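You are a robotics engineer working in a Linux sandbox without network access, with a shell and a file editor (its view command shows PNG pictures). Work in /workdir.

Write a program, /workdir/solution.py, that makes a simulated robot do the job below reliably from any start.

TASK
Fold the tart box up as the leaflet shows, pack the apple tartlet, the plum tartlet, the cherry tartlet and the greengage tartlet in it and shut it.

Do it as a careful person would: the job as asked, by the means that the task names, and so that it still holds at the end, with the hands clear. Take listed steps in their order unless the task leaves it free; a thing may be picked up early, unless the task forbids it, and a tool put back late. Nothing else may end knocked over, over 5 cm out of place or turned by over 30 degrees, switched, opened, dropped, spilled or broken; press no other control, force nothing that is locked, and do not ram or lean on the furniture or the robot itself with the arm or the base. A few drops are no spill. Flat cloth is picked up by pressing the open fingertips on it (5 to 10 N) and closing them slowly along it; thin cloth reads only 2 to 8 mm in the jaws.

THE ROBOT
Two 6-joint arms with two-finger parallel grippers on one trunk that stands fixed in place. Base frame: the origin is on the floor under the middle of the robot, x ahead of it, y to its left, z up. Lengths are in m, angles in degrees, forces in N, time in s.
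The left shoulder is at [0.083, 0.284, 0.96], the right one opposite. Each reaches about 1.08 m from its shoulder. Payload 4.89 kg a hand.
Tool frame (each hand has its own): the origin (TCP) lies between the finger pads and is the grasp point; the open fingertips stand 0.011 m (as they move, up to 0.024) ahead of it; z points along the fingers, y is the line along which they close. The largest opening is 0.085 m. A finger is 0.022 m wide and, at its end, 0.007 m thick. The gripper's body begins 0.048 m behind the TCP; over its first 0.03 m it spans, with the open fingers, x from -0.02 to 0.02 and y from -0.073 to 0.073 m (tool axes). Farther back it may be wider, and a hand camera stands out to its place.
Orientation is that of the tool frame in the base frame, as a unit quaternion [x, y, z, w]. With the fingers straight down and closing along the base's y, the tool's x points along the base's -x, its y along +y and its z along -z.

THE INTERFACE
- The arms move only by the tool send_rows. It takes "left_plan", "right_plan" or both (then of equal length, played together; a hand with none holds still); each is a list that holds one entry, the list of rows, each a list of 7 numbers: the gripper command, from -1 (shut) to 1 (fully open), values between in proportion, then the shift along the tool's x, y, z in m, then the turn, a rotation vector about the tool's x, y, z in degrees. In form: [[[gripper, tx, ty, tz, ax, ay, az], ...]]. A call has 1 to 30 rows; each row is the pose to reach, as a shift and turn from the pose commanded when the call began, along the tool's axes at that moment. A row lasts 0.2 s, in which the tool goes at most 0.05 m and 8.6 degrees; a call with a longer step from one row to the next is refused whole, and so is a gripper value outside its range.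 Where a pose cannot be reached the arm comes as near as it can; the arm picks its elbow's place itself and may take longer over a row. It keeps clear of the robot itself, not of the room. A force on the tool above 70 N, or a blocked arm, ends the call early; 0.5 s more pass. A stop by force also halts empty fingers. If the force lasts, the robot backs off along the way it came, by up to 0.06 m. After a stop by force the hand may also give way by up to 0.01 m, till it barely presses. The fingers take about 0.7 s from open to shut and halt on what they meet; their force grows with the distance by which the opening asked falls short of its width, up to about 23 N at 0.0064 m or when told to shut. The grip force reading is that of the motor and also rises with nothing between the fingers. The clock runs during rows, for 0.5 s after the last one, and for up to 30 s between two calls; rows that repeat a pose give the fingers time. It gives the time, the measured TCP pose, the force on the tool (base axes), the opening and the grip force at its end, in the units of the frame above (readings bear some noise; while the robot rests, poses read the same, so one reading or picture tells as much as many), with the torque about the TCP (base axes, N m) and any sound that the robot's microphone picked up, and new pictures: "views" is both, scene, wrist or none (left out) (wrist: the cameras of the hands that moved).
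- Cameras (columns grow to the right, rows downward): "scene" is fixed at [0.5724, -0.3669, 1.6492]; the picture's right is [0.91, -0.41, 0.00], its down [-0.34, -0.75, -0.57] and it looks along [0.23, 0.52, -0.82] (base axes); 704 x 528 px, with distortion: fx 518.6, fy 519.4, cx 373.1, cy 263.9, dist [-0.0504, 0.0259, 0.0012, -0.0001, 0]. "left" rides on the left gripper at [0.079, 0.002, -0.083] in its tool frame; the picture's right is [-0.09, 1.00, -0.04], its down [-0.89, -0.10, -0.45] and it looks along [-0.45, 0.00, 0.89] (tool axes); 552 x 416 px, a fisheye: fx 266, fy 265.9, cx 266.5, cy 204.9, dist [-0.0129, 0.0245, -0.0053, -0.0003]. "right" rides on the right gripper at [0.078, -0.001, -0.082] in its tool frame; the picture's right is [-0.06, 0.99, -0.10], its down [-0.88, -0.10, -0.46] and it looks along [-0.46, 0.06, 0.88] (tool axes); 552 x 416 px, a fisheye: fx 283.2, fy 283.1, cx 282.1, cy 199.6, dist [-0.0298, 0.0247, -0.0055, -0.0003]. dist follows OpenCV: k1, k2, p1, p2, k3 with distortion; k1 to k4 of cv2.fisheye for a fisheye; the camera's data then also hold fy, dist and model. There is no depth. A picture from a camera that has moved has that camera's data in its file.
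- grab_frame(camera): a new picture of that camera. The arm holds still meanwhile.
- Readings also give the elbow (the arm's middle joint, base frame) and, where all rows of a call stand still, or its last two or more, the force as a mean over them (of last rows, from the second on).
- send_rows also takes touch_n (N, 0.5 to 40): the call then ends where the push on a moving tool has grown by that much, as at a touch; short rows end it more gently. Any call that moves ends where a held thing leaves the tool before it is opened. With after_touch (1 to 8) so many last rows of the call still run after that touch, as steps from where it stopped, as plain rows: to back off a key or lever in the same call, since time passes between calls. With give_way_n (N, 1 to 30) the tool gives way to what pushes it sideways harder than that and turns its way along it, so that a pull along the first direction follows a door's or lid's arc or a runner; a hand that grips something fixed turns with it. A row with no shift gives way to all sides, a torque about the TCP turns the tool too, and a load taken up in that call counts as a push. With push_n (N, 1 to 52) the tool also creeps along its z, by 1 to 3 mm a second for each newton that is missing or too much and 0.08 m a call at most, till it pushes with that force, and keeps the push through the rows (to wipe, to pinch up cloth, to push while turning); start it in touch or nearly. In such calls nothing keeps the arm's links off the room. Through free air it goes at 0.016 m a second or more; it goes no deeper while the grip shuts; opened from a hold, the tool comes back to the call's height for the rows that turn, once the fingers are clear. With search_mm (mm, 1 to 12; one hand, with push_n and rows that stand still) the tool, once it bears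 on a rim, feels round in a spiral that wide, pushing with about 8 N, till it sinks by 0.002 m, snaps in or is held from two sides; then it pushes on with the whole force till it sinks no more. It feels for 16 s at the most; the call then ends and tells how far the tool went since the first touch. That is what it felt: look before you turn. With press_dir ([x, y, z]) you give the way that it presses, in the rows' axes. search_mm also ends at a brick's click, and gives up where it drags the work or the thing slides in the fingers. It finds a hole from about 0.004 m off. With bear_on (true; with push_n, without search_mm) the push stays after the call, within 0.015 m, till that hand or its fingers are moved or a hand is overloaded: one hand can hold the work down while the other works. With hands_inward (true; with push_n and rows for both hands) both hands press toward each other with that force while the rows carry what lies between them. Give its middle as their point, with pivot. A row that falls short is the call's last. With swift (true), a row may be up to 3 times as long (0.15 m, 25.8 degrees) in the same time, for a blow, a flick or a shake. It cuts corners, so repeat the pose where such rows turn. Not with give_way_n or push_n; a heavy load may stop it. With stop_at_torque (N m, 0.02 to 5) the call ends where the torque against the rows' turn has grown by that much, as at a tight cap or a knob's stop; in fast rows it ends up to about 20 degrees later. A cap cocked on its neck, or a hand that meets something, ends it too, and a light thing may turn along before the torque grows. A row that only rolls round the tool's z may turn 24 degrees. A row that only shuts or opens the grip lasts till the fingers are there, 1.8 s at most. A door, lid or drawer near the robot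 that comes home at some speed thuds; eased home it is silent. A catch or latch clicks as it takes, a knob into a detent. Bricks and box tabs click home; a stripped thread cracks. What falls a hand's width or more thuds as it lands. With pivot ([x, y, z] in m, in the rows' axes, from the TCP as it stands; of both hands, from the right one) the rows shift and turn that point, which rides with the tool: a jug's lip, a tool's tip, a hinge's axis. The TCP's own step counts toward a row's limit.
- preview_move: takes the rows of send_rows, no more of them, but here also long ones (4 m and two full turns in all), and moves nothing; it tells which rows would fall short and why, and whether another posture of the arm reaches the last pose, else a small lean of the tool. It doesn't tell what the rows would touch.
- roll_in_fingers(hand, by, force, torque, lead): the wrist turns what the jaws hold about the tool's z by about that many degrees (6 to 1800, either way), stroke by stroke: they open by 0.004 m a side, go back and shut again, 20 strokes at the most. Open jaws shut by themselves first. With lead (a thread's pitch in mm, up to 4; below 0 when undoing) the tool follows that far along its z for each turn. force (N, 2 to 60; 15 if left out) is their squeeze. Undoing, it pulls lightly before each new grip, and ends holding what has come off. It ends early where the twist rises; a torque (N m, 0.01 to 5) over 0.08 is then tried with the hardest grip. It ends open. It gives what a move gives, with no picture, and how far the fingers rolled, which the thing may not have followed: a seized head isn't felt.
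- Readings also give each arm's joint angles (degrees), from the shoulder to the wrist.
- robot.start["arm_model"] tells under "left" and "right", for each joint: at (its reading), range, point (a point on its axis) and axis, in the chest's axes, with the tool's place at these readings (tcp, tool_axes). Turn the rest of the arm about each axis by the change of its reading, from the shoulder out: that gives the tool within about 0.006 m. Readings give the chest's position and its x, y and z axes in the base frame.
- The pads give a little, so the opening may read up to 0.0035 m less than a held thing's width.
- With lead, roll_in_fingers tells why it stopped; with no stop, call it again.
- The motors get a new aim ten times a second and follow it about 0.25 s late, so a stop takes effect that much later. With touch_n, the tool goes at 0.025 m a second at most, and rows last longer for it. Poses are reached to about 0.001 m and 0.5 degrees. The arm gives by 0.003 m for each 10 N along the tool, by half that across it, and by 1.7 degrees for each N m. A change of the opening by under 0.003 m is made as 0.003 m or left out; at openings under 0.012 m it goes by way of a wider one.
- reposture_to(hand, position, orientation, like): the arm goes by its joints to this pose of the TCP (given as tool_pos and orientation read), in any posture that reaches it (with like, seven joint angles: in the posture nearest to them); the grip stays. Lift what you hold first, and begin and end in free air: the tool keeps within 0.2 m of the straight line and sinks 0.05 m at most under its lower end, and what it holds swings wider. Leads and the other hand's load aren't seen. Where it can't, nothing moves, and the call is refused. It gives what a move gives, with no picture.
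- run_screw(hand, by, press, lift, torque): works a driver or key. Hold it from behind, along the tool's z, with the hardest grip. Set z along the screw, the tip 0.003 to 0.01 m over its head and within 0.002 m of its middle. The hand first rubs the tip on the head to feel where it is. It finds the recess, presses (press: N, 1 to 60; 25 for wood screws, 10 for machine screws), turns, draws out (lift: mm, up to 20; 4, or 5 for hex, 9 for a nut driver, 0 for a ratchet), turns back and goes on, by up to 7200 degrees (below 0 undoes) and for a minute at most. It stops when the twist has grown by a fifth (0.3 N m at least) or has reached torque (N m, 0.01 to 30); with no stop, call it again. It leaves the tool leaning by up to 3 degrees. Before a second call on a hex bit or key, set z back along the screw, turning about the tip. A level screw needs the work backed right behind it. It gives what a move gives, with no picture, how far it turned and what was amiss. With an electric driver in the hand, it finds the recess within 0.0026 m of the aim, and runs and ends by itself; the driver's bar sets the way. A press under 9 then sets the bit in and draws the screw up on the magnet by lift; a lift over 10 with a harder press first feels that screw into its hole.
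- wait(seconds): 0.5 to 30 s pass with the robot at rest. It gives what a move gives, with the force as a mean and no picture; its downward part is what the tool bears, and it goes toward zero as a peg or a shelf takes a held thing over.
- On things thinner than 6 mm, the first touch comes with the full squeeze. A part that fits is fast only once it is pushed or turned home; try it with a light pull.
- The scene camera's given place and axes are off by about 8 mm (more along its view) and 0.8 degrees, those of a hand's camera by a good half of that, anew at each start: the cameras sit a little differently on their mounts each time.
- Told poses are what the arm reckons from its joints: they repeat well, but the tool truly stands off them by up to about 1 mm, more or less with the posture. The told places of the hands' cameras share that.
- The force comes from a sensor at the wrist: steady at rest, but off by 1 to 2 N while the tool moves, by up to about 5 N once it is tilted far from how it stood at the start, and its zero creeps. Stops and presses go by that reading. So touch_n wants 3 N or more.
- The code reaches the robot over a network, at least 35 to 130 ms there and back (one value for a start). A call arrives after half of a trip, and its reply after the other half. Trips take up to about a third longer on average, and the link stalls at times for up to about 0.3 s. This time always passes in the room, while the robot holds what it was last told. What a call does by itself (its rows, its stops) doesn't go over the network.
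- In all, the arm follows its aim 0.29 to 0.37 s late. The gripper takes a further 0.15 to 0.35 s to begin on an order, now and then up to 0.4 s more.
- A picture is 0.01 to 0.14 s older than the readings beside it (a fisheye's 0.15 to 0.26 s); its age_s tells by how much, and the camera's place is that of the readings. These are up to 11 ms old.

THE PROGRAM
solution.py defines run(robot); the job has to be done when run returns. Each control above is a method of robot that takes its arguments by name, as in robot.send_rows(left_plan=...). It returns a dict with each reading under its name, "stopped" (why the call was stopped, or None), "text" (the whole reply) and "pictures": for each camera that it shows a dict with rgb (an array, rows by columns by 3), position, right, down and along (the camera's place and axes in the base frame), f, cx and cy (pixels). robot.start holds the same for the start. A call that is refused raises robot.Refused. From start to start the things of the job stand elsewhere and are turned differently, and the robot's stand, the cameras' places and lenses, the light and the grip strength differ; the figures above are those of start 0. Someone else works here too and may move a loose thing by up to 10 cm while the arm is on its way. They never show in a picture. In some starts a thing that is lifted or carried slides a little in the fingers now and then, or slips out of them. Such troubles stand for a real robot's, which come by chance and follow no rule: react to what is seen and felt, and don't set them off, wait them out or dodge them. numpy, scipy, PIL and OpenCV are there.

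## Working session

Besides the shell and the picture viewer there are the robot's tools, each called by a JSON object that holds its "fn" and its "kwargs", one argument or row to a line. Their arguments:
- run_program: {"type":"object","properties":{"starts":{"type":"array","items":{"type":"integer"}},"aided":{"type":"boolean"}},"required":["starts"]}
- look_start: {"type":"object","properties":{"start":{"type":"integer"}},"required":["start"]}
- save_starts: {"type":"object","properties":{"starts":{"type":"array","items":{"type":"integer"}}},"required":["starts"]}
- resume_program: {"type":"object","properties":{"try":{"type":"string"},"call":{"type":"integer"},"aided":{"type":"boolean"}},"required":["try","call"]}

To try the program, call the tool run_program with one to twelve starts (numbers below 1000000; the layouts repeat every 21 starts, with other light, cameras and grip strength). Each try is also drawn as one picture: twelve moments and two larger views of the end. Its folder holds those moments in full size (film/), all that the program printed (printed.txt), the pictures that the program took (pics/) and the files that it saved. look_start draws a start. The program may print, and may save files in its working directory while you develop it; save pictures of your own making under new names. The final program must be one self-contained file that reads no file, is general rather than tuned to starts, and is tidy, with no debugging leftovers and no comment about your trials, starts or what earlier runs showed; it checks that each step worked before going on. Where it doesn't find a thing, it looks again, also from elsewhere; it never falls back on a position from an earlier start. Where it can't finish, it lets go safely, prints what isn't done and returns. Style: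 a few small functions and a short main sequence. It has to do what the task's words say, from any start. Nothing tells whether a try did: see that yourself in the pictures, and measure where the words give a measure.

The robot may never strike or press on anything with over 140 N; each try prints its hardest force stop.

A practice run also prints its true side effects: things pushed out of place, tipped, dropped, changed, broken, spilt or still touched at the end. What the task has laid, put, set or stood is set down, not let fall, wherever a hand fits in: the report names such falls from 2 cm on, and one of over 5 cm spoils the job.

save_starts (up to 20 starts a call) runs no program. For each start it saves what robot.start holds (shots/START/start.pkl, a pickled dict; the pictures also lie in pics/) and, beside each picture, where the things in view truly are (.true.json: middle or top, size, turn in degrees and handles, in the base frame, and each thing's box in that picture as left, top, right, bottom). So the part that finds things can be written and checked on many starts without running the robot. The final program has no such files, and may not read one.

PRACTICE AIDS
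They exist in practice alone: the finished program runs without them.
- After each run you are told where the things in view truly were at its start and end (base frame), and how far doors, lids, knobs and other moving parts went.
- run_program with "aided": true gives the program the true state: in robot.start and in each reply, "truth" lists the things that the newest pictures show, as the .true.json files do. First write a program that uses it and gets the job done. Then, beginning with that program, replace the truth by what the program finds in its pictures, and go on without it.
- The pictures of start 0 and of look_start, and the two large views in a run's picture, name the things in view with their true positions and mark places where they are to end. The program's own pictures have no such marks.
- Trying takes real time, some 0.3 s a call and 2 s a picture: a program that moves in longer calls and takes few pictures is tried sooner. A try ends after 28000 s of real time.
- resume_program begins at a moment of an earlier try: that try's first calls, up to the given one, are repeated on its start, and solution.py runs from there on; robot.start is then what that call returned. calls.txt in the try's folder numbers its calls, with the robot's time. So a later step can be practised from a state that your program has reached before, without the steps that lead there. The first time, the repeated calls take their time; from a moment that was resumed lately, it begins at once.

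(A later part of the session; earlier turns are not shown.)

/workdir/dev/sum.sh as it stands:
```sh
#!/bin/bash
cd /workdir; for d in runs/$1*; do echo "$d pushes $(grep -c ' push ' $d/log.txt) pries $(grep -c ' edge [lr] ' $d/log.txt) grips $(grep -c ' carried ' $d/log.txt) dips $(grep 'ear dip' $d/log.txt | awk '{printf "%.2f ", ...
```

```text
truly, parts that move: tart box right side turns from 90 (shut) to 0 (open) degrees: -0 at the start, -0 to 146.8 on the way, 89.7 at the end; tart box right front ear turns from 90 (shut) to 0 (open) degrees: -0 at the start, -27.9 to 148 on the way, 89.6 at the end; tart box right back ear turns from 90 (shut) to 0 (open) degrees: 0 at the start, -27.9 to 147.9 on the way, 89.5 at the end; tart box front wall turns from 90 (shut) to 0 (open) degrees: -0 at the start, -0.1 to 90.8 on the way, 89.5 at the end; tart box wall top turns from 90 (shut) to 0 (open) degrees: -0 at the start, -0 to 93.9 on the way, 92.5 at the end; tart box inner wall turns from 90 (shut) to 0 (open) degrees: 0 at the start, -0.3 to 124.2 on the way, 86.7 at the end; tart box back wall turns from 90 (shut) to 0 (open) degrees: -0 at the start, -1.3 to 90.5 on the way, 87.7 at the end; tart box right lid wing turns from 90 (shut) to 0 (open) degrees: 0 at the start, 0 to 151.1 on the way, 88.5 at the end

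start 17: the program ran to its end; ended at 784 s after 321 calls; force stops 0; side effects: none; picture: runs/061_start17/film.png
truly, at the start (base frame, m): tart box middle [0.697, 0.223, 0.737], turned -8.0 degrees; apple tartlet middle [0.815, -0.226, 0.759], turned 31.0 degrees; tart box inside top [0.698, 0.225, 0.738], turned -8.0 degrees; plum tartlet middle [0.898, -0.132, 0.759], turned 92.0 degrees; cherry tartlet middle [0.825, -0.062, 0.759], turned 115.0 degrees; greengage tartlet middle [0.745, -0.176, 0.759], turned 64.0 degrees; tart box left side middle [0.594, 0.238, 0.737], turned to -0.0 degrees (shut 90.0, open 0.0); tart box back wall middle [0.713, 0.332, 0.737], turned to -0.0 degrees (shut 90.0, open 0.0); tart box left back ear middle [0.609, 0.346, 0.737], turned to 0.0 degrees (shut 90.0, open 0.0); tart box front wall middle [0.682, 0.115, 0.737], turned to -0.0 degrees (shut 90.0, open 0.0); tart box right side middle [0.801, 0.209, 0.737], turned to -0.0 degrees (shut 90.0, open 0.0); tart box left front ear middle [0.578, 0.129, 0.737], turned to -0.0 degrees (shut 90.0, open 0.0); tart box wall top middle [0.678, 0.086, 0.737], turned to -0.0 degrees (shut 90.0, open 0.0); tart box right back ear middle [0.816, 0.317, 0.737], turned to 0.0 degrees (shut 90.0, open 0.0); tart box inner wall middle [0.674, 0.058, 0.737], turned to 0.0 degrees (shut 90.0, open 0.0); tart box right front ear middle [0.785, 0.1, 0.737], turned to -0.0 degrees (shut 90.0, open 0.0)
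truly, at the end (base frame, m): tart box middle [0.711, 0.126, 0.737], turned 2.0 degrees; tart box inside top [0.711, 0.128, 0.738], turned 2.0 degrees; plum tartlet middle [0.745, 0.098, 0.749], turned -84.0 degrees; tart box lid middle [0.711, 0.132, 0.785], turned to 92.6 degrees (shut 90.0, open 0.0); tart box wall top middle [0.714, 0.046, 0.788], turned to 91.2 degrees (shut 90.0, open 0.0); tart box inner wall middle [0.714, 0.049, 0.763], turned to 88.0 degrees (shut 90.0, open 0.0); tart box right lid wing middle [0.786, 0.132, 0.765], turned to 88.9 degrees (shut 90.0, open 0.0); tart box lid flap middle [0.714, 0.053, 0.76], turned to 87.5 degrees (shut 90.0, open 0.0); tart box front wall middle [0.715, 0.042, 0.763], turned to 89.4 degrees (shut 90.0, open 0.0); tart box right side middle [0.791, 0.129, 0.763], turned to 89.5 degrees (shut 90.0, open 0.0); tart box left front ear middle [0.665, 0.044, 0.763], turned to 89.6 degrees (shut 90.0, open 0.0); tart box left lid wing middle [0.637, 0.126, 0.765], turned to 89.7 degrees (shut 90.0, open 0.0); tart box left side middle [0.632, 0.124, 0.763], turned to 89.6 degrees (shut 90.0, open 0.0); tart box back wall middle [0.708, 0.211, 0.763], turned to 89.8 degrees (shut 90.0, open 0.0); tart box right back ear middle [0.759, 0.209, 0.763], turned to 89.6 degrees (shut 90.0, open 0.0); tart box left back ear middle [0.658, 0.205, 0.763], turned to 89.6 degrees (shut 90.0, open 0.0)
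truly, parts that move: tart box left side turns from 90 (shut) to 0 (open) degrees: -0 at the start, -0 to 152.2 on the way, 89.6 at the end; tart box back wall turns from 90 (shut) to 0 (open) degrees: -0 at the start, -0.1 to 90.5 on the way, 89.8 at the end; tart box left back ear turns from 90 (shut) to 0 (open) degrees: 0 at the start, -49.9 to 148.8 on the way, 89.6 at the end; tart box front wall turns from 90 (shut) to 0 (open) degrees: -0 at the start, -0.1 to 90.8 on the way, 89.4 at the end; tart box right side turns from 90 (shut) to 0 (open) degrees: -0 at the start, -0 to 146.8 on the way, 89.5 at the end; tart box left front ear turns from 90 (shut) to 0 (open) degrees: -0 at the start, -49.9 to 147.1 on the way, 89.6 at the end; tart box wall top turns from 90 (shut) to 0 (open) degrees: -0 at the start, -2 to 92.3 on the way, 91.2 at the end; tart box right back ear turns from 90 (shut) to 0 (open) degrees: 0 at the start, -27.9 to 147.1 on the way, 89.6 at the end

start 20: the program ran to its end; ended at 743 s after 304 calls; force stops 0; side effects: none; picture: runs/061_start20/film.png
truly, at the start (base frame, m): tart box middle [0.731, 0.065, 0.738], turned -4.0 degrees; apple tartlet middle [0.937, -0.122, 0.759], turned -64.0 degrees; tart box inside top [0.731, 0.067, 0.74], turned -4.0 degrees; plum tartlet middle [0.986, -0.196, 0.759], turned -150.0 degrees; cherry tartlet middle [0.833, -0.217, 0.759], turned 175.0 degrees; greengage tartlet middle [0.887, -0.286, 0.759], turned -118.0 degrees; tart box left back ear middle [0.634, 0.181, 0.738], turned to 0.0 degrees (shut 90.0, open 0.0); tart box left side middle [0.627, 0.072, 0.738], turned to -0.0 degrees (shut 90.0, open 0.0); tart box left lid wing middle [0.651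, 0.289, 0.738], turned to 0.0 degrees (shut 90.0, open 0.0); tart box left front ear middle [0.619, -0.038, 0.738], turned to -0.0 degrees (shut 90.0, open 0.0); tart box back wall middle [0.738, 0.175, 0.738], turned to -0.0 degrees (shut 90.0, open 0.0); tart box lid middle [0.745, 0.279, 0.738], turned to 0.0 degrees (shut 90.0, open 0.0); tart box front wall middle [0.724, -0.044, 0.738], turned to -0.0 degrees (shut 90.0, open 0.0); pastry board middle [0.908, -0.204, 0.743], turned 130.0 degrees; tart box inner wall middle [0.72, -0.102, 0.738], turned to 0.0 degrees (shut 90.0, open 0.0); tart box wall top middle [0.722, -0.073, 0.738], turned to -0.0 degrees (shut 90.0, open 0.0)
truly, at the end (base frame, m): tart box middle [0.713, 0.069, 0.738], turned 0.0 degrees; tart box inside top [0.713, 0.071, 0.74], turned 0.0 degrees; cherry tartlet middle [0.682, 0.102, 0.75], turned 127.0 degrees; greengage tartlet middle [0.683, 0.041, 0.75], turned -74.0 degrees; tart box lid middle [0.713, 0.074, 0.786], turned to 92.4 degrees (shut 90.0, open 0.0); tart box wall top middle [0.712, -0.012, 0.79], turned to 89.8 degrees (shut 90.0, open 0.0); tart box inner wall middle [0.712, -0.008, 0.764], turned to 89.4 degrees (shut 90.0, open 0.0); tart box lid flap middle [0.712, -0.005, 0.762], turned to 87.8 degrees (shut 90.0, open 0.0); tart box right lid wing middle [0.787, 0.071, 0.766], turned to 89.0 degrees (shut 90.0, open 0.0); tart box front wall middle [0.712, -0.015, 0.764], turned to 89.4 degrees (shut 90.0, open 0.0); tart box right side middle [0.792, 0.068, 0.764], turned to 89.5 degrees (shut 90.0, open 0.0); tart box left front ear middle [0.662, -0.012, 0.764], turned to 89.6 degrees (shut 90.0, open 0.0); tart box left lid wing middle [0.638, 0.072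, 0.766], turned to 89.8 degrees (shut 90.0, open 0.0); tart box left side middle [0.633, 0.069, 0.764], turned to 89.5 degrees (shut 90.0, open 0.0); tart box back wall middle [0.713, 0.153, 0.764], turned to 90.0 degrees (shut 90.0, open 0.0); tart box right back ear middle [0.764, 0.149, 0.764], turned to 89.6 degrees (shut 90.0, open 0.0)
truly, parts that move: tart box left back ear turns from 90 (shut) to 0 (open) degrees: 0 at the start, -40 to 147.4 on the way, 89.6 at the end; tart box left side turns from 90 (shut) to 0 (open) degrees: -0 at the start, -0 to 149.7 on the way, 89.5 at the end; tart box left lid wing turns from 90 (shut) to 0 (open) degrees: 0 at the start, 0 to 153.1 on the way, 89.8 at the end; tart box left front ear turns from 90 (shut) to 0 (open) degrees: -0 at the start, -40 to 145.6 on the way, 89.6 at the end; tart box back wall turns from 90 (shut) to 0 (open) degrees: -0 at the start, -0.1 to 90.5 on the way, 90 at the end; tart box lid turns from 90 (shut) to 0 (open) degrees: 0 at the start, -0.5 to 92.4 on the way, 92.4 at the end; tart box front wall turns from 90 (shut) to 0 (open) degrees: -0 at the start, -0.1 to 90.7 on the way, 89.4 at the end; tart box inner wall turns from 90 (shut) to 0 (open) degrees: 0 at the start, 0 to 122.8 on the way, 89.4 at the end

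start 4: the program ran to its end; ended at 808 s after 338 calls; force stops 0; side effects: none; picture: runs/061_start4/film.png
truly, at the start (base frame, m): tart box middle [0.811, 0.059, 0.734], turned -12.0 degrees; apple tartlet middle [0.901, -0.302, 0.754], turned -109.0 degrees; tart box inside top [0.812, 0.061, 0.736], turned -12.0 degrees; plum tartlet middle [0.857, -0.192, 0.754], turned -71.0 degrees; cherry tartlet middle [0.774, -0.299, 0.754], turned 151.0 degrees; greengage tartlet middle [0.766, -0.233, 0.754], turned -67.0 degrees; tart box left back ear middle [0.732, 0.188, 0.734], turned to 0.0 degrees (shut 90.0, open 0.0); tart box left side middle [0.709, 0.081, 0.734], turned to -0.0 degrees (shut 90.0, open 0.0); tart box left lid wing middle [0.766, 0.292, 0.734], turned to 0.0 degrees (shut 90.0, open 0.0); tart box left front ear middle [0.686, -0.026, 0.734], turned to -0.0 degrees (shut 90.0, open 0.0); tart box back wall middle [0.835, 0.166, 0.734], turned to -0.0 degrees (shut 90.0, open 0.0); tart box lid middle [0.857, 0.268, 0.734], turned to 0.0 degrees (shut 90.0, open 0.0); tart box inner wall middle [0.776, -0.104, 0.734], turned to 0.0 degrees (shut 90.0, open 0.0); pastry board middle [0.835, -0.253, 0.738], turned 97.0 degrees; tart box wall top middle [0.782, -0.076, 0.734], turned to -0.0 degrees (shut 90.0, open 0.0); tart box front wall middle [0.788, -0.048, 0.734], turned to -0.0 degrees (shut 90.0, open 0.0)
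truly, at the end (base frame, m): tart box middle [0.731, 0.061, 0.734], turned -2.0 degrees; apple tartlet middle [0.762, 0.028, 0.746], turned 23.0 degrees; tart box inside top [0.731, 0.063, 0.736], turned -2.0 degrees; plum tartlet middle [0.764, 0.093, 0.746], turned 147.0 degrees; tart box lid middle [0.732, 0.068, 0.782], turned to 94.7 degrees (shut 90.0, open 0.0); tart box wall top middle [0.728, -0.02, 0.785], turned to 92.6 degrees (shut 90.0, open 0.0); tart box right lid wing middle [0.806, 0.063, 0.762], turned to 89.2 degrees (shut 90.0, open 0.0); tart box inner wall middle [0.728, -0.016, 0.76], turned to 86.6 degrees (shut 90.0, open 0.0); tart box lid flap middle [0.728, -0.011, 0.758], turned to 85.0 degrees (shut 90.0, open 0.0); tart box front wall middle [0.728, -0.023, 0.76], turned to 89.5 degrees (shut 90.0, open 0.0); tart box right side middle [0.81, 0.058, 0.76], turned to 89.7 degrees (shut 90.0, open 0.0); tart box left front ear middle [0.678, -0.017, 0.76], turned to 89.6 degrees (shut 90.0, open 0.0); tart box left lid wing middle [0.656, 0.069, 0.762], turned to 88.4 degrees (shut 90.0, open 0.0); tart box left side middle [0.652, 0.065, 0.76], turned to 89.7 degrees (shut 90.0, open 0.0); tart box right back ear middle [0.785, 0.14, 0.76], turned to 89.5 degrees (shut 90.0, open 0.0); tart box back wall middle [0.735, 0.146, 0.76], turned to 87.7 degrees (shut 90.0, open 0.0)
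truly, parts that move: tart box left back ear turns from 90 (shut) to 0 (open) degrees: 0 at the start, -46.9 to 145.4 on the way, 89.5 at the end; tart box left side turns from 90 (shut) to 0 (open) degrees: -0 at the start, -1 to 151.4 on the way, 89.7 at the end; tart box left lid wing turns from 90 (shut) to 0 (open) degrees: 0 at the start, 0 to 150.8 on the way, 88.4 at the end; tart box left front ear turns from 90 (shut) to 0 (open) degrees: -0 at the start, -46.9 to 145.2 on the way, 89.6 at the end; tart box back wall turns from 90 (shut) to 0 (open) degrees: -0 at the start, -0.1 to 90.5 on the way, 87.7 at the end; tart box lid turns from 90 (shut) to 0 (open) degrees: 0 at the start, -0.5 to 94.7 on the way, 94.7 at the end; tart box inner wall turns from 90 (shut) to 0 (open) degrees: 0 at the start, -2.3 to 125.3 on the way, 86.6 at the end; tart box wall top turns from 90 (shut) to 0 (open) degrees: -0 at the start, -0 to 94.1 on the way, 92.6 at the end

start 7: the program ran to its end; ended at 382 s after 160 calls; force stops 0; side effects: none; picture: runs/061_start7/film.png
truly, at the start (base frame, m): tart box middle [0.757, 0.136, 0.75], turned 30.0 degrees; apple tartlet middle [0.98, -0.234, 0.771], turned 63.0 degrees; tart box inside top [0.756, 0.137, 0.751], turned 30.0 degrees; plum tartlet middle [0.997, -0.337, 0.771], turned 178.0 degrees; cherry tartlet middle [0.879, -0.252, 0.771], turned 62.0 degrees; greengage tartlet middle [0.879, -0.333, 0.771], turned -138.0 degrees; tart box left back ear middle [0.612, 0.179, 0.75], turned to 0.0 degrees (shut 90.0, open 0.0); tart box left side middle [0.666, 0.084, 0.75], turned to -0.0 degrees (shut 90.0, open 0.0); tart box left lid wing middle [0.567, 0.278, 0.75], turned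 to 0.0 degrees (shut 90.0, open 0.0); tart box back wall middle [0.703, 0.231, 0.75], turned to -0.0 degrees (shut 90.0, open 0.0); tart box left front ear middle [0.72, -0.012, 0.75], turned to -0.0 degrees (shut 90.0, open 0.0); tart box lid middle [0.651, 0.322, 0.75], turned to -0.0 degrees (shut 90.0, open 0.0); tart box front wall middle [0.811, 0.04, 0.75], turned to -0.0 degrees (shut 90.0, open 0.0); tart box lid flap middle [0.602, 0.409, 0.75], turned to 0.0 degrees (shut 90.0, open 0.0); tart box right back ear middle [0.794, 0.282, 0.75], turned to 0.0 degrees (shut 90.0, open 0.0); tart box wall top middle [0.825, 0.015, 0.75], turned to -0.0 degrees (shut 90.0, open 0.0)
truly, at the end (base frame, m): tart box middle [0.726, 0.1, 0.794], turned 1.0 degrees; apple tartlet middle [0.98, -0.234, 0.771], turned 63.0 degrees; tart box inside top [0.726, 0.102, 0.794], turned 1.0 degrees; plum tartlet middle [0.997, -0.337, 0.771], turned 178.0 degrees; cherry tartlet middle [0.879, -0.252, 0.771], turned 62.0 degrees; greengage tartlet middle [0.879, -0.333, 0.771], turned -138.0 degrees; tart box front wall middle [0.727, 0.042, 0.86], turned to 89.4 degrees (shut 90.0, open 0.0); tart box wall top middle [0.726, 0.058, 0.879], turned to 89.8 degrees (shut 90.0, open 0.0); tart box inner wall middle [0.727, 0.048, 0.856], turned to 89.4 degrees (shut 90.0, open 0.0); tart box left front ear middle [0.677, 0.044, 0.858], turned to 89.6 degrees (shut 90.0, open 0.0); tart box right side middle [0.805, 0.115, 0.815], turned to 89.4 degrees (shut 90.0, open 0.0); tart box left side middle [0.646, 0.112, 0.815], turned to 89.2 degrees (shut 90.0, open 0.0); tart box left back ear middle [0.673, 0.184, 0.772], turned to 84.2 degrees (shut 90.0, open 0.0); tart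 box right back ear middle [0.775, 0.185, 0.772], turned to 85.5 degrees (shut 90.0, open 0.0); tart box back wall middle [0.724, 0.197, 0.75], turned to 31.9 degrees (shut 90.0, open 0.0); tart box lid middle [0.722, 0.302, 0.75], turned to -0.5 degrees (shut 90.0, open 0.0)
truly, parts that move: tart box left back ear turns from 90 (shut) to 0 (open) degrees: 0 at the start, -39.9 to 145.3 on the way, 84.2 at the end; tart box left side turns from 90 (shut) to 0 (open) degrees: -0 at the start, -0.1 to 149.6 on the way, 89.2 at the end; tart box left lid wing turns from 90 (shut) to 0 (open) degrees: 0 at the start, 0 to 0 on the way, 0 at the end; tart box back wall turns from 90 (shut) to 0 (open) degrees: -0 at the start, -0.1 to 90.2 on the way, 31.9 at the end; tart box left front ear turns from 90 (shut) to 0 (open) degrees: -0 at the start, -39.9 to 143.1 on the way, 89.6 at the end; tart box lid turns from 90 (shut) to 0 (open) degrees: -0 at the start, -0.5 to 0.6 on the way, -0.5 at the end; tart box front wall turns from 90 (shut) to 0 (open) degrees: -0 at the start, -0 to 91.2 on the way, 89.4 at the end; tart box lid flap turns from 90 (shut) to 0 (open) degrees: 0 at the start, 0 to 0 on the way, 0 at the end

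start 9: the program ran to its end; ended at 795 s after 315 calls; force stops 0; side effects: none; picture: runs/061_start9/film.png
truly, at the start (base frame, m): tart box middle [0.763, 0.236, 0.732], turned -26.0 degrees; apple tartlet middle [0.897, -0.068, 0.753], turned 58.0 degrees; tart box inside top [0.764, 0.237, 0.734], turned -26.0 degrees; plum tartlet middle [0.822, -0.16, 0.753], turned 54.0 degrees; cherry tartlet middle [0.864, -0.228, 0.753], turned -172.0 degrees; greengage tartlet middle [0.938, -0.139, 0.753], turned -103.0 degrees; tart box left side middle [0.669, 0.281, 0.732], turned to -0.0 degrees (shut 90.0, open 0.0); tart box left front ear middle [0.621, 0.182, 0.732], turned to -0.0 degrees (shut 90.0, open 0.0); tart box left back ear middle [0.716, 0.379, 0.732], turned to 0.0 degrees (shut 90.0, open 0.0); pastry board middle [0.882, -0.139, 0.737], turned -42.0 degrees; tart box front wall middle [0.716, 0.137, 0.732], turned to -0.0 degrees (shut 90.0, open 0.0); tart box wall top middle [0.703, 0.111, 0.732], turned to -0.0 degrees (shut 90.0, open 0.0); tart box back wall middle [0.811, 0.335, 0.732], turned to -0.0 degrees (shut 90.0, open 0.0); tart box inner wall middle [0.691, 0.085, 0.732], turned to 0.0 degrees (shut 90.0, open 0.0); tart box left lid wing middle [0.772, 0.473, 0.732], turned to 0.0 degrees (shut 90.0, open 0.0)
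truly, at the end (base frame, m): tart box middle [0.75, 0.104, 0.732], turned 2.0 degrees; tart box inside top [0.75, 0.106, 0.734], turned 2.0 degrees; tart box lid middle [0.75, 0.111, 0.783], turned to 92.7 degrees (shut 90.0, open 0.0); tart box wall top middle [0.753, 0.023, 0.783], turned to 92.4 degrees (shut 90.0, open 0.0); tart box lid flap middle [0.753, 0.031, 0.762], turned to 86.9 degrees (shut 90.0, open 0.0); tart box right lid wing middle [0.825, 0.111, 0.763], turned to 88.9 degrees (shut 90.0, open 0.0); tart box inner wall middle [0.753, 0.027, 0.758], turned to 86.7 degrees (shut 90.0, open 0.0); tart box front wall middle [0.753, 0.02, 0.758], turned to 89.5 degrees (shut 90.0, open 0.0); tart box right side middle [0.829, 0.107, 0.758], turned to 89.7 degrees (shut 90.0, open 0.0); tart box left lid wing middle [0.675, 0.106, 0.763], turned to 89.2 degrees (shut 90.0, open 0.0); tart box left front ear middle [0.703, 0.022, 0.758], turned to 89.6 degrees (shut 90.0, open 0.0); tart box left side middle [0.671, 0.101, 0.758], turned to 89.7 degrees (shut 90.0, open 0.0); tart box right back ear middle [0.798, 0.187, 0.758], turned to 89.4 degrees (shut 90.0, open 0.0); tart box back wall middle [0.747, 0.189, 0.758], turned to 87.5 degrees (shut 90.0, open 0.0); tart box left back ear middle [0.697, 0.183, 0.758], turned to 89.4 degrees (shut 90.0, open 0.0); pastry board middle [0.882, -0.139, 0.737], turned -42.0 degrees
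truly, parts that move: tart box left side turns from 90 (shut) to 0 (open) degrees: -0 at the start, -0.1 to 149 on the way, 89.7 at the end; tart box left front ear turns from 90 (shut) to 0 (open) degrees: -0 at the start, -37.5 to 143 on the way, 89.6 at the end; tart box left back ear turns from 90 (shut) to 0 (open) degrees: 0 at the start, -37.4 to 147.2 on the way, 89.4 at the end; tart box front wall turns from 90 (shut) to 0 (open) degrees: -0 at the start, -0 to 90.7 on the way, 89.5 at the end; tart box wall top turns from 90 (shut) to 0 (open) degrees: -0 at the start, -0 to 93.9 on the way, 92.4 at the end; tart box back wall turns from 90 (shut) to 0 (open) degrees: -0 at the start, -0.1 to 90.5 on the way, 87.5 at the end; tart box inner wall turns from 90 (shut) to 0 (open) degrees: 0 at the start, -0.6 to 122.6 on the way, 86.7 at the end; tart box left lid wing turns from 90 (shut) to 0 (open) degrees: 0 at the start, 0 to 152.2 on the way, 89.2 at the end

start 10: the program ran to its end; ended at 776 s after 315 calls; force stops 0; side effects: none; picture: runs/061_start10/film.png
truly, at the start (base frame, m): tart box middle [0.746, 0.252, 0.741], turned 16.0 degrees; apple tartlet middle [0.808, -0.144, 0.761], turned 160.0 degrees; tart box inside top [0.746, 0.254, 0.742], turned 16.0 degrees; plum tartlet middle [0.889, -0.107, 0.761], turned -162.0 degrees; cherry tartlet middle [0.763, -0.068, 0.761], turned -20.0 degrees; greengage tartlet middle [0.831, -0.019, 0.761], turned 21.0 degrees; tart box left back ear middle [0.615, 0.328, 0.741], turned to 0.0 degrees (shut 90.0, open 0.0); tart box left lid wing middle [0.595, 0.435, 0.741], turned to 0.0 degrees (shut 90.0, open 0.0); tart box back wall middle [0.715, 0.357,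 0.741], turned to -0.0 degrees (shut 90.0, open 0.0); tart box lid middle [0.686, 0.458, 0.741], turned to -0.0 degrees (shut 90.0, open 0.0); tart box left side middle [0.646, 0.223, 0.741], turned to 0.0 degrees (shut 90.0, open 0.0); tart box lid flap middle [0.658, 0.554, 0.741], turned to 0.0 degrees (shut 90.0, open 0.0); tart box right lid wing middle [0.776, 0.487, 0.741], turned to 0.0 degrees (shut 90.0, open 0.0); tart box right back ear middle [0.816, 0.386, 0.741], turned to 0.0 degrees (shut 90.0, open 0.0); tart box left front ear middle [0.676, 0.117, 0.741], turned to -0.0 degrees (shut 90.0, open 0.0); tart box right side middle [0.847, 0.281, 0.741], turned to -0.0 degrees (shut 90.0, open 0.0)
truly, at the end (base frame, m): tart box middle [0.73, 0.168, 0.741], turned 1.0 degrees; tart box inside top [0.73, 0.17, 0.742], turned 1.0 degrees; tart box lid middle [0.73, 0.174, 0.789], turned to 93.2 degrees (shut 90.0, open 0.0); tart box wall top middle [0.732, 0.087, 0.792], turned to 92.5 degrees (shut 90.0, open 0.0); tart box inner wall middle [0.731, 0.091, 0.766], turned to 86.7 degrees (shut 90.0, open 0.0); tart box lid flap middle [0.731, 0.095, 0.764], turned to 86.8 degrees (shut 90.0, open 0.0); tart box right lid wing middle [0.805, 0.172, 0.769], turned to 89.0 degrees (shut 90.0, open 0.0); tart box front wall middle [0.732, 0.084, 0.766], turned to 89.5 degrees (shut 90.0, open 0.0); tart box right side middle [0.81, 0.169, 0.766], turned to 89.7 degrees (shut 90.0, open 0.0); tart box left front ear middle [0.682, 0.086, 0.767], turned to 89.6 degrees (shut 90.0, open 0.0); tart box left lid wing middle [0.656, 0.17, 0.769], turned to 89.5 degrees (shut 90.0, open 0.0); tart box left side middle [0.651, 0.167, 0.766], turned to 89.5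 degrees (shut 90.0, open 0.0); tart box back wall middle [0.729, 0.252, 0.766], turned to 89.1 degrees (shut 90.0, open 0.0); tart box right back ear middle [0.78, 0.25, 0.766], turned to 89.6 degrees (shut 90.0, open 0.0); tart box left back ear middle [0.679, 0.248, 0.767], turned to 89.5 degrees (shut 90.0, open 0.0); pastry board middle [0.824, -0.065, 0.745], turned 33.0 degrees
truly, parts that move: tart box left back ear turns from 90 (shut) to 0 (open) degrees: 0 at the start, -45 to 148.7 on the way, 89.5 at the end; tart box left lid wing turns from 90 (shut) to 0 (open) degrees: 0 at the start, -2 to 152.8 on the way, 89.5 at the end; tart box back wall turns from 90 (shut) to 0 (open) degrees: -0 at the start, -0.2 to 90.5 on the way, 89.1 at the end; tart box lid turns from 90 (shut) to 0 (open) degrees: -0 at the start, -0.5 to 93.2 on the way, 93.2 at the end; tart box left side turns from 90 (shut) to 0 (open) degrees: 0 at the start, -0.8 to 150.9 on the way, 89.5 at the end; tart box lid flap turns from 90 (shut) to 0 (open) degrees: 0 at the start, 0 to 119 on the way, 86.8 at the end; tart box right lid wing turns from 90 (shut) to 0 (open) degrees: 0 at the start, 0 to 151.9 on the way, 89 at the end; tart box right back ear turns from 90 (shut) to 0 (open) degrees: 0 at the start, -27.9 to 148.8 on the way, 89.6 at the end

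start 12: the program ran to its end; ended at 901 s after 359 calls; force stops 0; side effects: none; picture: runs/061_start12/film.png
truly, at the start (base frame, m): tart box middle [0.726, 0.116, 0.741], turned -9.0 degrees; apple tartlet middle [1.059, -0.215, 0.762], turned 102.0 degrees; tart box inside top [0.726, 0.118, 0.742], turned -9.0 degrees; plum tartlet middle [1.018, -0.125, 0.762], turned -13.0 degrees; cherry tartlet middle [0.977, -0.26, 0.762], turned 120.0 degrees; greengage tartlet middle [0.927, -0.164, 0.762], turned 102.0 degrees; tart box left side middle [0.623, 0.133, 0.741], turned to -0.0 degrees (shut 90.0, open 0.0); tart box left back ear middle [0.64, 0.241, 0.741], turned to 0.0 degrees (shut 90.0, open 0.0); tart box left front ear middle [0.606, 0.024, 0.741], turned to -0.0 degrees (shut 90.0, open 0.0); tart box back wall middle [0.743, 0.225, 0.741], turned to -0.0 degrees (shut 90.0, open 0.0); tart box front wall middle [0.709, 0.008, 0.741], turned to -0.0 degrees (shut 90.0, open 0.0); tart box left lid wing middle [0.667, 0.346, 0.741], turned to 0.0 degrees (shut 90.0, open 0.0); tart box wall top middle [0.704, -0.021, 0.741], turned to -0.0 degrees (shut 90.0, open 0.0); tart box inner wall middle [0.7, -0.049, 0.741], turned to -0.0 degrees (shut 90.0, open 0.0); tart box lid middle [0.76, 0.328, 0.741], turned to 0.0 degrees (shut 90.0, open 0.0); tart box right side middle [0.829, 0.1, 0.741], turned to -0.0 degrees (shut 90.0, open 0.0)
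truly, at the end (base frame, m): tart box middle [0.744, 0.082, 0.741], turned -5.0 degrees; tart box inside top [0.744, 0.084, 0.742], turned -5.0 degrees; cherry tartlet middle [0.709, 0.056, 0.753], turned -96.0 degrees; greengage tartlet middle [0.715, 0.12, 0.753], turned 122.0 degrees; tart box lid middle [0.744, 0.088, 0.789], turned to 93.7 degrees (shut 90.0, open 0.0); tart box wall top middle [0.736, 0.001, 0.792], turned to 92.5 degrees (shut 90.0, open 0.0); tart box inner wall middle [0.737, 0.005, 0.767], turned to 86.7 degrees (shut 90.0, open 0.0); tart box right lid wing middle [0.819, 0.079, 0.769], turned to 88.4 degrees (shut 90.0, open 0.0); tart box lid flap middle [0.737, 0.009, 0.764], turned to 86.2 degrees (shut 90.0, open 0.0); tart box front wall middle [0.736, -0.002, 0.767], turned to 89.5 degrees (shut 90.0, open 0.0); tart box right side middle [0.822, 0.075, 0.767], turned to 89.6 degrees (shut 90.0, open 0.0); tart box left front ear middle [0.687, 0.006, 0.767], turned to 89.6 degrees (shut 90.0, open 0.0); tart box left lid wing middle [0.669, 0.092, 0.769], turned to 89.0 degrees (shut 90.0, open 0.0); tart box left side middle [0.665, 0.089, 0.767], turned to 89.6 degrees (shut 90.0, open 0.0); tart box right back ear middle [0.801, 0.158, 0.767], turned to 89.5 degrees (shut 90.0, open 0.0); tart box back wall middle [0.751, 0.166, 0.767], turned to 88.7 degrees (shut 90.0, open 0.0)
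truly, parts that move: tart box left side turns from 90 (shut) to 0 (open) degrees: -0 at the start, -0 to 150.6 on the way, 89.6 at the end; tart box left back ear turns from 90 (shut) to 0 (open) degrees: 0 at the start, -43.6 to 148 on the way, 89.5 at the end; tart box left front ear turns from 90 (shut) to 0 (open) degrees: -0 at the start, -43.7 to 145.4 on the way, 89.6 at the end; tart box back wall turns from 90 (shut) to 0 (open) degrees: -0 at the start, -0.4 to 90.5 on the way, 88.7 at the end; tart box front wall turns from 90 (shut) to 0 (open) degrees: -0 at the start, -0 to 91.2 on the way, 89.5 at the end; tart box left lid wing turns from 90 (shut) to 0 (open) degrees: 0 at the start, 0 to 151.7 on the way, 89 at the end; tart box wall top turns from 90 (shut) to 0 (open) degrees: -0 at the start, -0.1 to 93.9 on the way, 92.5 at the end; tart box inner wall turns from 90 (shut) to 0 (open) degrees: -0 at the start, -2 to 122.2 on the way, 86.7 at the end

start 14: the program ran to its end; ended at 37 s after 14 calls; force stops 1, the hardest at 70 N; side effects: none; picture: runs/061_start14/film.png
truly, at the start (base frame, m): tart box middle [0.768, 0.201, 0.734], turned -34.0 degrees; apple tartlet middle [0.653, -0.445, 0.755], turned -121.0 degrees; tart box inside top [0.769, 0.203, 0.736], turned -34.0 degrees; plum tartlet middle [0.707, -0.376, 0.755], turned -127.0 degrees; cherry tartlet middle [0.777, -0.382, 0.755], turned -75.0 degrees; greengage tartlet middle [0.772, -0.489, 0.755], turned -157.0 degrees; pastry board middle [0.738, -0.417, 0.739], turned -107.0 degrees; tart box left front ear middle [0.62, 0.17, 0.734], turned to -0.0 degrees (shut 90.0, open 0.0); tart box front wall middle [0.706, 0.111, 0.734],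 turned to -0.0 degrees (shut 90.0, open 0.0); tart box wall top middle [0.69, 0.087, 0.734], turned to -0.0 degrees (shut 90.0, open 0.0); tart box inner wall middle [0.674, 0.064, 0.734], turned to 0.0 degrees (shut 90.0, open 0.0); tart box left side middle [0.682, 0.261, 0.734], turned to -0.0 degrees (shut 90.0, open 0.0); tart box right front ear middle [0.792, 0.052, 0.734], turned to -0.0 degrees (shut 90.0, open 0.0); tart box left back ear middle [0.744, 0.351, 0.734], turned to 0.0 degrees (shut 90.0, open 0.0); tart box right side middle [0.855, 0.142, 0.734], turned to -0.0 degrees (shut 90.0, open 0.0); tart box back wall middle [0.83, 0.292, 0.734], turned to -0.0 degrees (shut 90.0, open 0.0)
truly, at the end (base frame, m): tart box middle [0.768, 0.202, 0.735], turned -34.0 degrees; apple tartlet middle [0.653, -0.445, 0.755], turned -121.0 degrees; tart box inside top [0.769, 0.203, 0.736], turned -34.0 degrees; plum tartlet middle [0.707, -0.376, 0.755], turned -127.0 degrees; cherry tartlet middle [0.777, -0.382, 0.755], turned -75.0 degrees; greengage tartlet middle [0.772, -0.489, 0.755], turned -157.0 degrees; tart box lid flap middle [0.946, 0.461, 0.734], turned to 0.0 degrees (shut 90.0, open 0.0); tart box left lid wing middle [0.814, 0.434, 0.735], turned to 0.0 degrees (shut 90.0, open 0.0)
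truly, parts that move: tart box left front ear turns from 90 (shut) to 0 (open) degrees: -0 at the start, -0 to -0 on the way, -0 at the end; tart box front wall turns from 90 (shut) to 0 (open) degrees: -0 at the start, -0 to -0 on the way, -0 at the end; tart box wall top turns from 90 (shut) to 0 (open) degrees: -0 at the start, -0 to -0 on the way, -0 at the end; tart box inner wall turns from 90 (shut) to 0 (open) degrees: 0 at the start, 0 to 0 on the way, 0 at the end; tart box left side turns from 90 (shut) to 0 (open) degrees: -0 at the start, -0 to -0 on the way, 0 at the end; tart box right front ear turns from 90 (shut) to 0 (open) degrees: -0 at the start, -0 to -0 on the way, -0 at the end; tart box left back ear turns from 90 (shut) to 0 (open) degrees: 0 at the start, 0 to 0 on the way, 0 at the end; tart box right side turns from 90 (shut) to 0 (open) degrees: -0 at the start, -0 to -0 on the way, 0 at the end

start 19: the program ran to its end; ended at 751 s after 317 calls; force stops 0; side effects: none; picture: runs/061_start19/film.png
truly, at the start (base frame, m): tart box middle [0.741, 0.286, 0.739], turned 17.0 degrees; apple tartlet middle [0.809, -0.113, 0.76], turned 117.0 degrees; tart box inside top [0.741, 0.288, 0.74], turned 17.0 degrees; plum tartlet middle [0.887, -0.179, 0.76], turned 127.0 degrees; cherry tartlet middle [0.759, -0.193, 0.76], turned 177.0 degrees; greengage tartlet middle [0.845, -0.242, 0.76], turned 52.0 degrees; tart box left side middle [0.641, 0.255, 0.739], turned to -0.0 degrees (shut 90.0, open 0.0); tart box left front ear middle [0.674, 0.15, 0.739], turned to -0.0 degrees (shut 90.0, open 0.0); tart box left back ear middle [0.609, 0.359, 0.739], turned to 0.0 degrees (shut 90.0, open 0.0);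 pastry board middle [0.813, -0.162, 0.744], turned 57.0 degrees; tart box front wall middle [0.774, 0.181, 0.739], turned to -0.0 degrees (shut 90.0, open 0.0); tart box wall top middle [0.782, 0.153, 0.739], turned to -0.0 degrees (shut 90.0, open 0.0); tart box inner wall middle [0.791, 0.126, 0.739], turned to -0.0 degrees (shut 90.0, open 0.0); tart box back wall middle [0.709, 0.391, 0.739], turned to -0.0 degrees (shut 90.0, open 0.0); tart box left lid wing middle [0.587, 0.466, 0.739], turned to 0.0 degrees (shut 90.0, open 0.0)
truly, at the end (base frame, m): tart box middle [0.712, 0.125, 0.739], turned 4.0 degrees; tart box inside top [0.712, 0.127, 0.74], turned 4.0 degrees; tart box lid middle [0.711, 0.132, 0.787], turned to 94.3 degrees (shut 90.0, open 0.0); tart box wall top middle [0.717, 0.044, 0.79], turned to 92.2 degrees (shut 90.0, open 0.0); tart box inner wall middle [0.717, 0.048, 0.764], turned to 87.0 degrees (shut 90.0, open 0.0); tart box right lid wing middle [0.786, 0.134, 0.767], turned to 88.7 degrees (shut 90.0, open 0.0); tart box lid flap middle [0.716, 0.052, 0.762], turned to 85.5 degrees (shut 90.0, open 0.0); tart box front wall middle [0.717, 0.041, 0.765], turned to 89.5 degrees (shut 90.0, open 0.0); tart box right side middle [0.791, 0.13, 0.765], turned to 89.6 degrees (shut 90.0, open 0.0); tart box left front ear middle [0.667, 0.041, 0.765], turned to 89.6 degrees (shut 90.0, open 0.0); tart box left lid wing middle [0.637, 0.125, 0.767], turned to 88.6 degrees (shut 90.0, open 0.0); tart box left side middle [0.633, 0.12, 0.765], turned to 89.6 degrees (shut 90.0, open 0.0); tart box right back ear middle [0.757, 0.209, 0.765], turned to 89.5 degrees (shut 90.0, open 0.0); tart box back wall middle [0.706, 0.21, 0.765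], turned to 88.1 degrees (shut 90.0, open 0.0); tart box left back ear middle [0.656, 0.203, 0.765], turned to 89.5 degrees (shut 90.0, open 0.0); pastry board middle [0.813, -0.162, 0.744], turned 57.0 degrees
truly, parts that move: tart box left side turns from 90 (shut) to 0 (open) degrees: -0 at the start, -0 to 149 on the way, 89.6 at the end; tart box left front ear turns from 90 (shut) to 0 (open) degrees: -0 at the start, -37.4 to 145.6 on the way, 89.6 at the end; tart box left back ear turns from 90 (shut) to 0 (open) degrees: 0 at the start, -37.4 to 146.5 on the way, 89.5 at the end; tart box front wall turns from 90 (shut) to 0 (open) degrees: -0 at the start, -0 to 90.9 on the way, 89.5 at the end; tart box wall top turns from 90 (shut) to 0 (open) degrees: -0 at the start, -0 to 93.8 on the way, 92.2 at the end; tart box inner wall turns from 90 (shut) to 0 (open) degrees: -0 at the start, -4.6 to 121.8 on the way, 87 at the end; tart box back wall turns from 90 (shut) to 0 (open) degrees: -0 at the start, -0.1 to 90.6 on the way, 88.1 at the end; tart box left lid wing turns from 90 (shut) to 0 (open) degrees: 0 at the start, 0 to 151.6 on the way, 88.6 at the end
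```

```bash
cd /workdir && dev/sum.sh 061 150; echo; cut -c1-250 runs/061_start14/log.txt; echo; tail -12 runs/061_start7/log.txt | cut -c1-250; echo; tail -6 runs/061_start3/log.txt | cut -c1-250; cat runs/061_start14/calls.txt | cut -c1-150
```

```text
runs/061_start10 pushes 1 pries 6 grips 4 dips 0.31 0.43 0.29 0.29  shut 1.00 
#315 776s == done shut_lid true [ 0.5 -1.5  1.2] -0.0 tilt 0 BW=89 FW=90 IW=87 LBE=90 LFE=90 LLW=90 LS=90 L=93 LF=87 RBE=90 RLW=89 RS=90 WT=92
runs/061_start11 pushes 11 pries 6 grips 6 dips 0.23 0.26 0.31 0.37  shut 1.00 
#414 1192s == done shut_lid true [-1.5 -1.5  0.2] 0.1 tilt 0 BW=88 FW=90 IW=87 LBE=90 LFE=90 LLW=89 LS=90 L=95 LF=85 RBE=90 RLW=88 RS=90 WT=92
runs/061_start12 pushes 0 pries 8 grips 6 dips 0.70 0.52 0.42 0.44  shut 1.00 
#359 901s == done shut_lid true [ 1.1 -0.7  0.1] -0.2 tilt 0 BW=89 FW=90 IW=87 LFE=90 LLW=89 LS=90 L=94 LF=86 RBE=90 RLW=88 RS=90 WT=92
runs/061_start14 pushes 1 pries 0 grips 0 dips  shut 
#11 37s    > ['stops so far: 1, the hardest at 70 N', 'stopped in row 12 (left hand): the force on the tool passed its limit at 70 N (the readings are
#11 37s FAILED lay_out Trouble('the left hand was stopped in row 12 (left hand): the force on the tool passed its limit at 70 N (the readings are from
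runs/061_start17 pushes 1 pries 7 grips 4 dips 0.31 0.24 0.35 0.43  shut 1.00 
#321 784s == done shut_lid true [-0.4 -0.3 -0.5] -0.1 tilt 0 BW=90 FW=89 IW=88 LBE=90 LFE=90 LLW=90 LS=90 L=93 LF=88 RBE=90 RLW=89 RS=90 WT=91
runs/061_start19 pushes 1 pries 6 grips 4 dips 0.60 0.42 0.41 0.39  shut 1.00 
#317 751s == done shut_lid true [ 0.6 -2.  -0.1] -0.2 tilt 0 BW=88 FW=90 IW=87 LBE=90 LFE=90 LLW=89 LS=90 L=94 LF=86 RBE=90 RLW=89 RS=90 WT=92
runs/061_start20 pushes 1 pries 6 grips 4 dips 0.55 0.39 0.49 0.45  shut 1.00 
#304 743s == done shut_lid true [-0.   1.1  0.1] -0.1 tilt 0 BW=90 FW=89 IW=89 LFE=90 LLW=90 LS=90 L=92 LF=88 RBE=90 RLW=89 RS=90 WT=90
runs/061_start3 pushes 3 pries 12 grips 4 dips 0.30 0.18 0.35 0.33  shut 
#364 892s FAILED shut_lid Trouble("the lid's wings do not go in") 
runs/061_start4 pushes 1 pries 6 grips 5 dips 0.35 0.41 0.34 0.40  shut 1.00 
#338 808s == done shut_lid true [-0.6 -2.2 -0.6] -0.2 tilt 0 BW=88 FW=90 IW=87 LFE=90 LLW=88 LS=90 L=95 LF=85 RBE=90 RLW=89 RS=90 WT=93
runs/061_start6 pushes 8 pries 8 grips 4 dips 0.39 0.51 0.37 0.48  shut 1.00 
#384 943s == done shut_lid true [-0.9 -0.9 -0.3] -0.1 tilt 0 BW=90 FW=89 IW=90 LBE=90 LFE=90 LLW=89 LS=90 L=93 LF=88 RBE=90 RLW=88 RS=90 WT=89
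runs/061_start7 pushes 1 pries 3 grips 0 dips 0.39 0.42 0.40 0.35  shut 
#157 382s FAILED raise_back Trouble('the back wall was not folded') 
runs/061_start9 pushes 1 pries 6 grips 4 dips 0.44 0.40 0.31 0.34  shut 1.00 
#315 795s == done shut_lid true [ 0.2 -1.8 -0.6] 0.1 tilt 0 BW=88 FW=90 IW=87 LBE=89 LFE=90 LLW=89 LS=90 L=93 LF=87 RBE=89 RLW=89 RS=90 WT=92
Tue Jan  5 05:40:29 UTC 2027

#4 9s  round 3.4 [ 780. -383.  770.] [-3.  1. -5.] ch 0
#4 9s  round 2.8 [ 711. -377.  770.] [-4.  1. -5.] pl 0
#4 9s  round 2.4 [ 776. -486.  770.] [-4. -3. -5.] gr 0
#7 27s    > ['touch']
#8 28s calib 0.8 [335.4 -24.3  15.9   0.8   0.2   0.1] [341.3  -3.8  -5.9   0.4  -0.2   0.2]
#8 28s edge [540.9 102.7 733.5] -5.0 board [ 746.8 -391.8  733.5] 84
#9 28s == done survey true [ 192.6 -273.1   -1. ] 0.3 tilt 0 
#10 33s locate [762.5 538.  733.5] -34.7 moved [-3.5  0.6] -0.0 share 0.82 true [ 196.1 -273.4   -0. ] 0.2 tilt 0 
#10 33s push left 337j (635+240j) -7 risk [95.2] margins now [ -62.   122.8  133.4  110.    44.4 -103.8 -199.9]
#11 37s    > ['stops so far: 1, the hardest at 70 N', 'stopped in row 12 (left hand): the force on the tool passed its limit at 70 N (the readings are from after the stop); the commanded pose is now the me']
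#11 37s FAILED lay_out Trouble('the left hand was stopped in row 12 (left hand): the force on the tool passed its limit at 70 N (the readings are from after the stop); the commanded pose is now the measured one') 
#12 37s true [ 195.9 -273.6   -0. ] 0.1 tilt 0 
#13 37s true [ 195.9 -273.6   -0. ] 0.1 tilt 0 
#14 37s true [ 195.9 -273.6   -0. ] 0.1 tilt 0 

#128 317s latch r cmd [-48.  -82.   27.5] meas [-47.3 -80.4  53.1] F [-13.1  -3.4  56.1] w 0.0 
#133 325s == done roll_inner_wall true [ 1.6 -2.8  0.1] 0.2 tilt 0 FW=89 IW=89 LBE=85 LFE=90 LS=89 RBE=86 RS=89 WT=90
#135 331s locate [666.3  85.4 748.4] 7.8 moved [ 1.7 -4.5] -0.2 share 0.91 true [-0.1  1.7  0.1] 0.3 tilt 0 IW=89 LBE=85 LS=89 RBE=86 RS=89 WT=90
#138 338s pinch r cmd [-79.  12.  32.] meas [-78.6  11.7  32.1] F [ 0.4 -0.3  0.2] w 2.9 
#142 346s locate [726.7  86.1 748.4] 0.8 moved [ 0.5 -0.4] -0.2 share 0.94 true [-0.5  1.8  0.1] 0.2 tilt 0 FW=89 IW=89 LBE=85 LS=89 RBE=86 RS=89 WT=90
#150 363s front r cmd [  0.  -87.3  33.3] meas [  0.  -88.   33.7] F [ 0.6 -4.4  0.4] w 0.0 
#153 371s back up r cmd [  0.  120.5 169.9] meas [ -0.  120.6 171.5] F [ 0.6 -0.3  1.3] w 0.0 true [-0.6 86.3 84.1] 0.3 tilt 90 BW=90 FW=90 IW=89 LBE=90 LS=89 RBE=90 RS=89 WT=90
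#155 376s released l cmd [  0.1 120.2   6.4] meas [  0.1 120.2   6.4] F [-2.6 -1.  44.8] w 0.0 true [-0.5 14.9 45.1] 0.2 tilt 32 BW=32 FW=89 IW=89 LBE=84 RBE=86 RS=89 WT=90
#157 382s FAILED raise_back Trouble('the back wall was not folded') 
#158 382s true [-0.6 13.9 44.1] -0.0 tilt 31 BW=32 FW=89 IW=89 LBE=84 LS=89 RBE=86 RS=89 WT=90
#159 382s true [-0.6 13.9 44.1] -0.0 tilt 31 BW=32 FW=89 IW=89 LBE=84 LFE=90 LS=89 RBE=86 RS=89 WT=90
#160 382s true [-0.6 13.9 44.1] -0.0 tilt 31 BW=32 FW=89 IW=89 LBE=84 LFE=90 LS=89 RBE=86 RS=89 WT=90

#360 866s locate [729.7  97.  741.4] 4.5 moved [0.3 0.1] 0.0 share 0.94 true [-0.9  0.1  0.1] -0.1 tilt 0 BW=34 FW=89 IW=88 LBE=85 LLW=90 LS=90 LF=68 RBE=86 RS=90 WT=91
#364 892s    > ['touch']
#364 892s FAILED shut_lid Trouble("the lid's wings do not go in") 
#365 892s true [-0.5 -4.9  0.1] -0.1 tilt 0 BW=90 FW=90 IW=88 LLW=90 LS=90 L=40 LF=68 RLW=82 RS=89 WT=91
#366 892s true [-0.4 -5.   0.1] -0.1 tilt 0 FW=90 IW=88 LFE=90 LLW=90 LS=90 L=40 LF=68 RLW=82 RS=89 WT=91
#367 892s true [-0.5 -4.9  0.1] -0.1 tilt 0 BW=90 FW=90 LFE=90 LLW=90 LS=90 L=40 LF=68 RBE=91 RLW=82 RS=89 WT=91
1 2.2 s send_rows
2 4.7 s send_rows
3 6.9 s send_rows
4 9.2 s send_rows
5 21.6 s send_rows
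6 24.3 s send_rows
7 27.0 s send_rows
8 28.2 s send_rows
9 30.0 s grab_frame
10 33.4 s send_rows
11 36.9 s send_rows
12 36.9 s grab_frame
13 37.0 s grab_frame
14 37.0 s grab_frame
```

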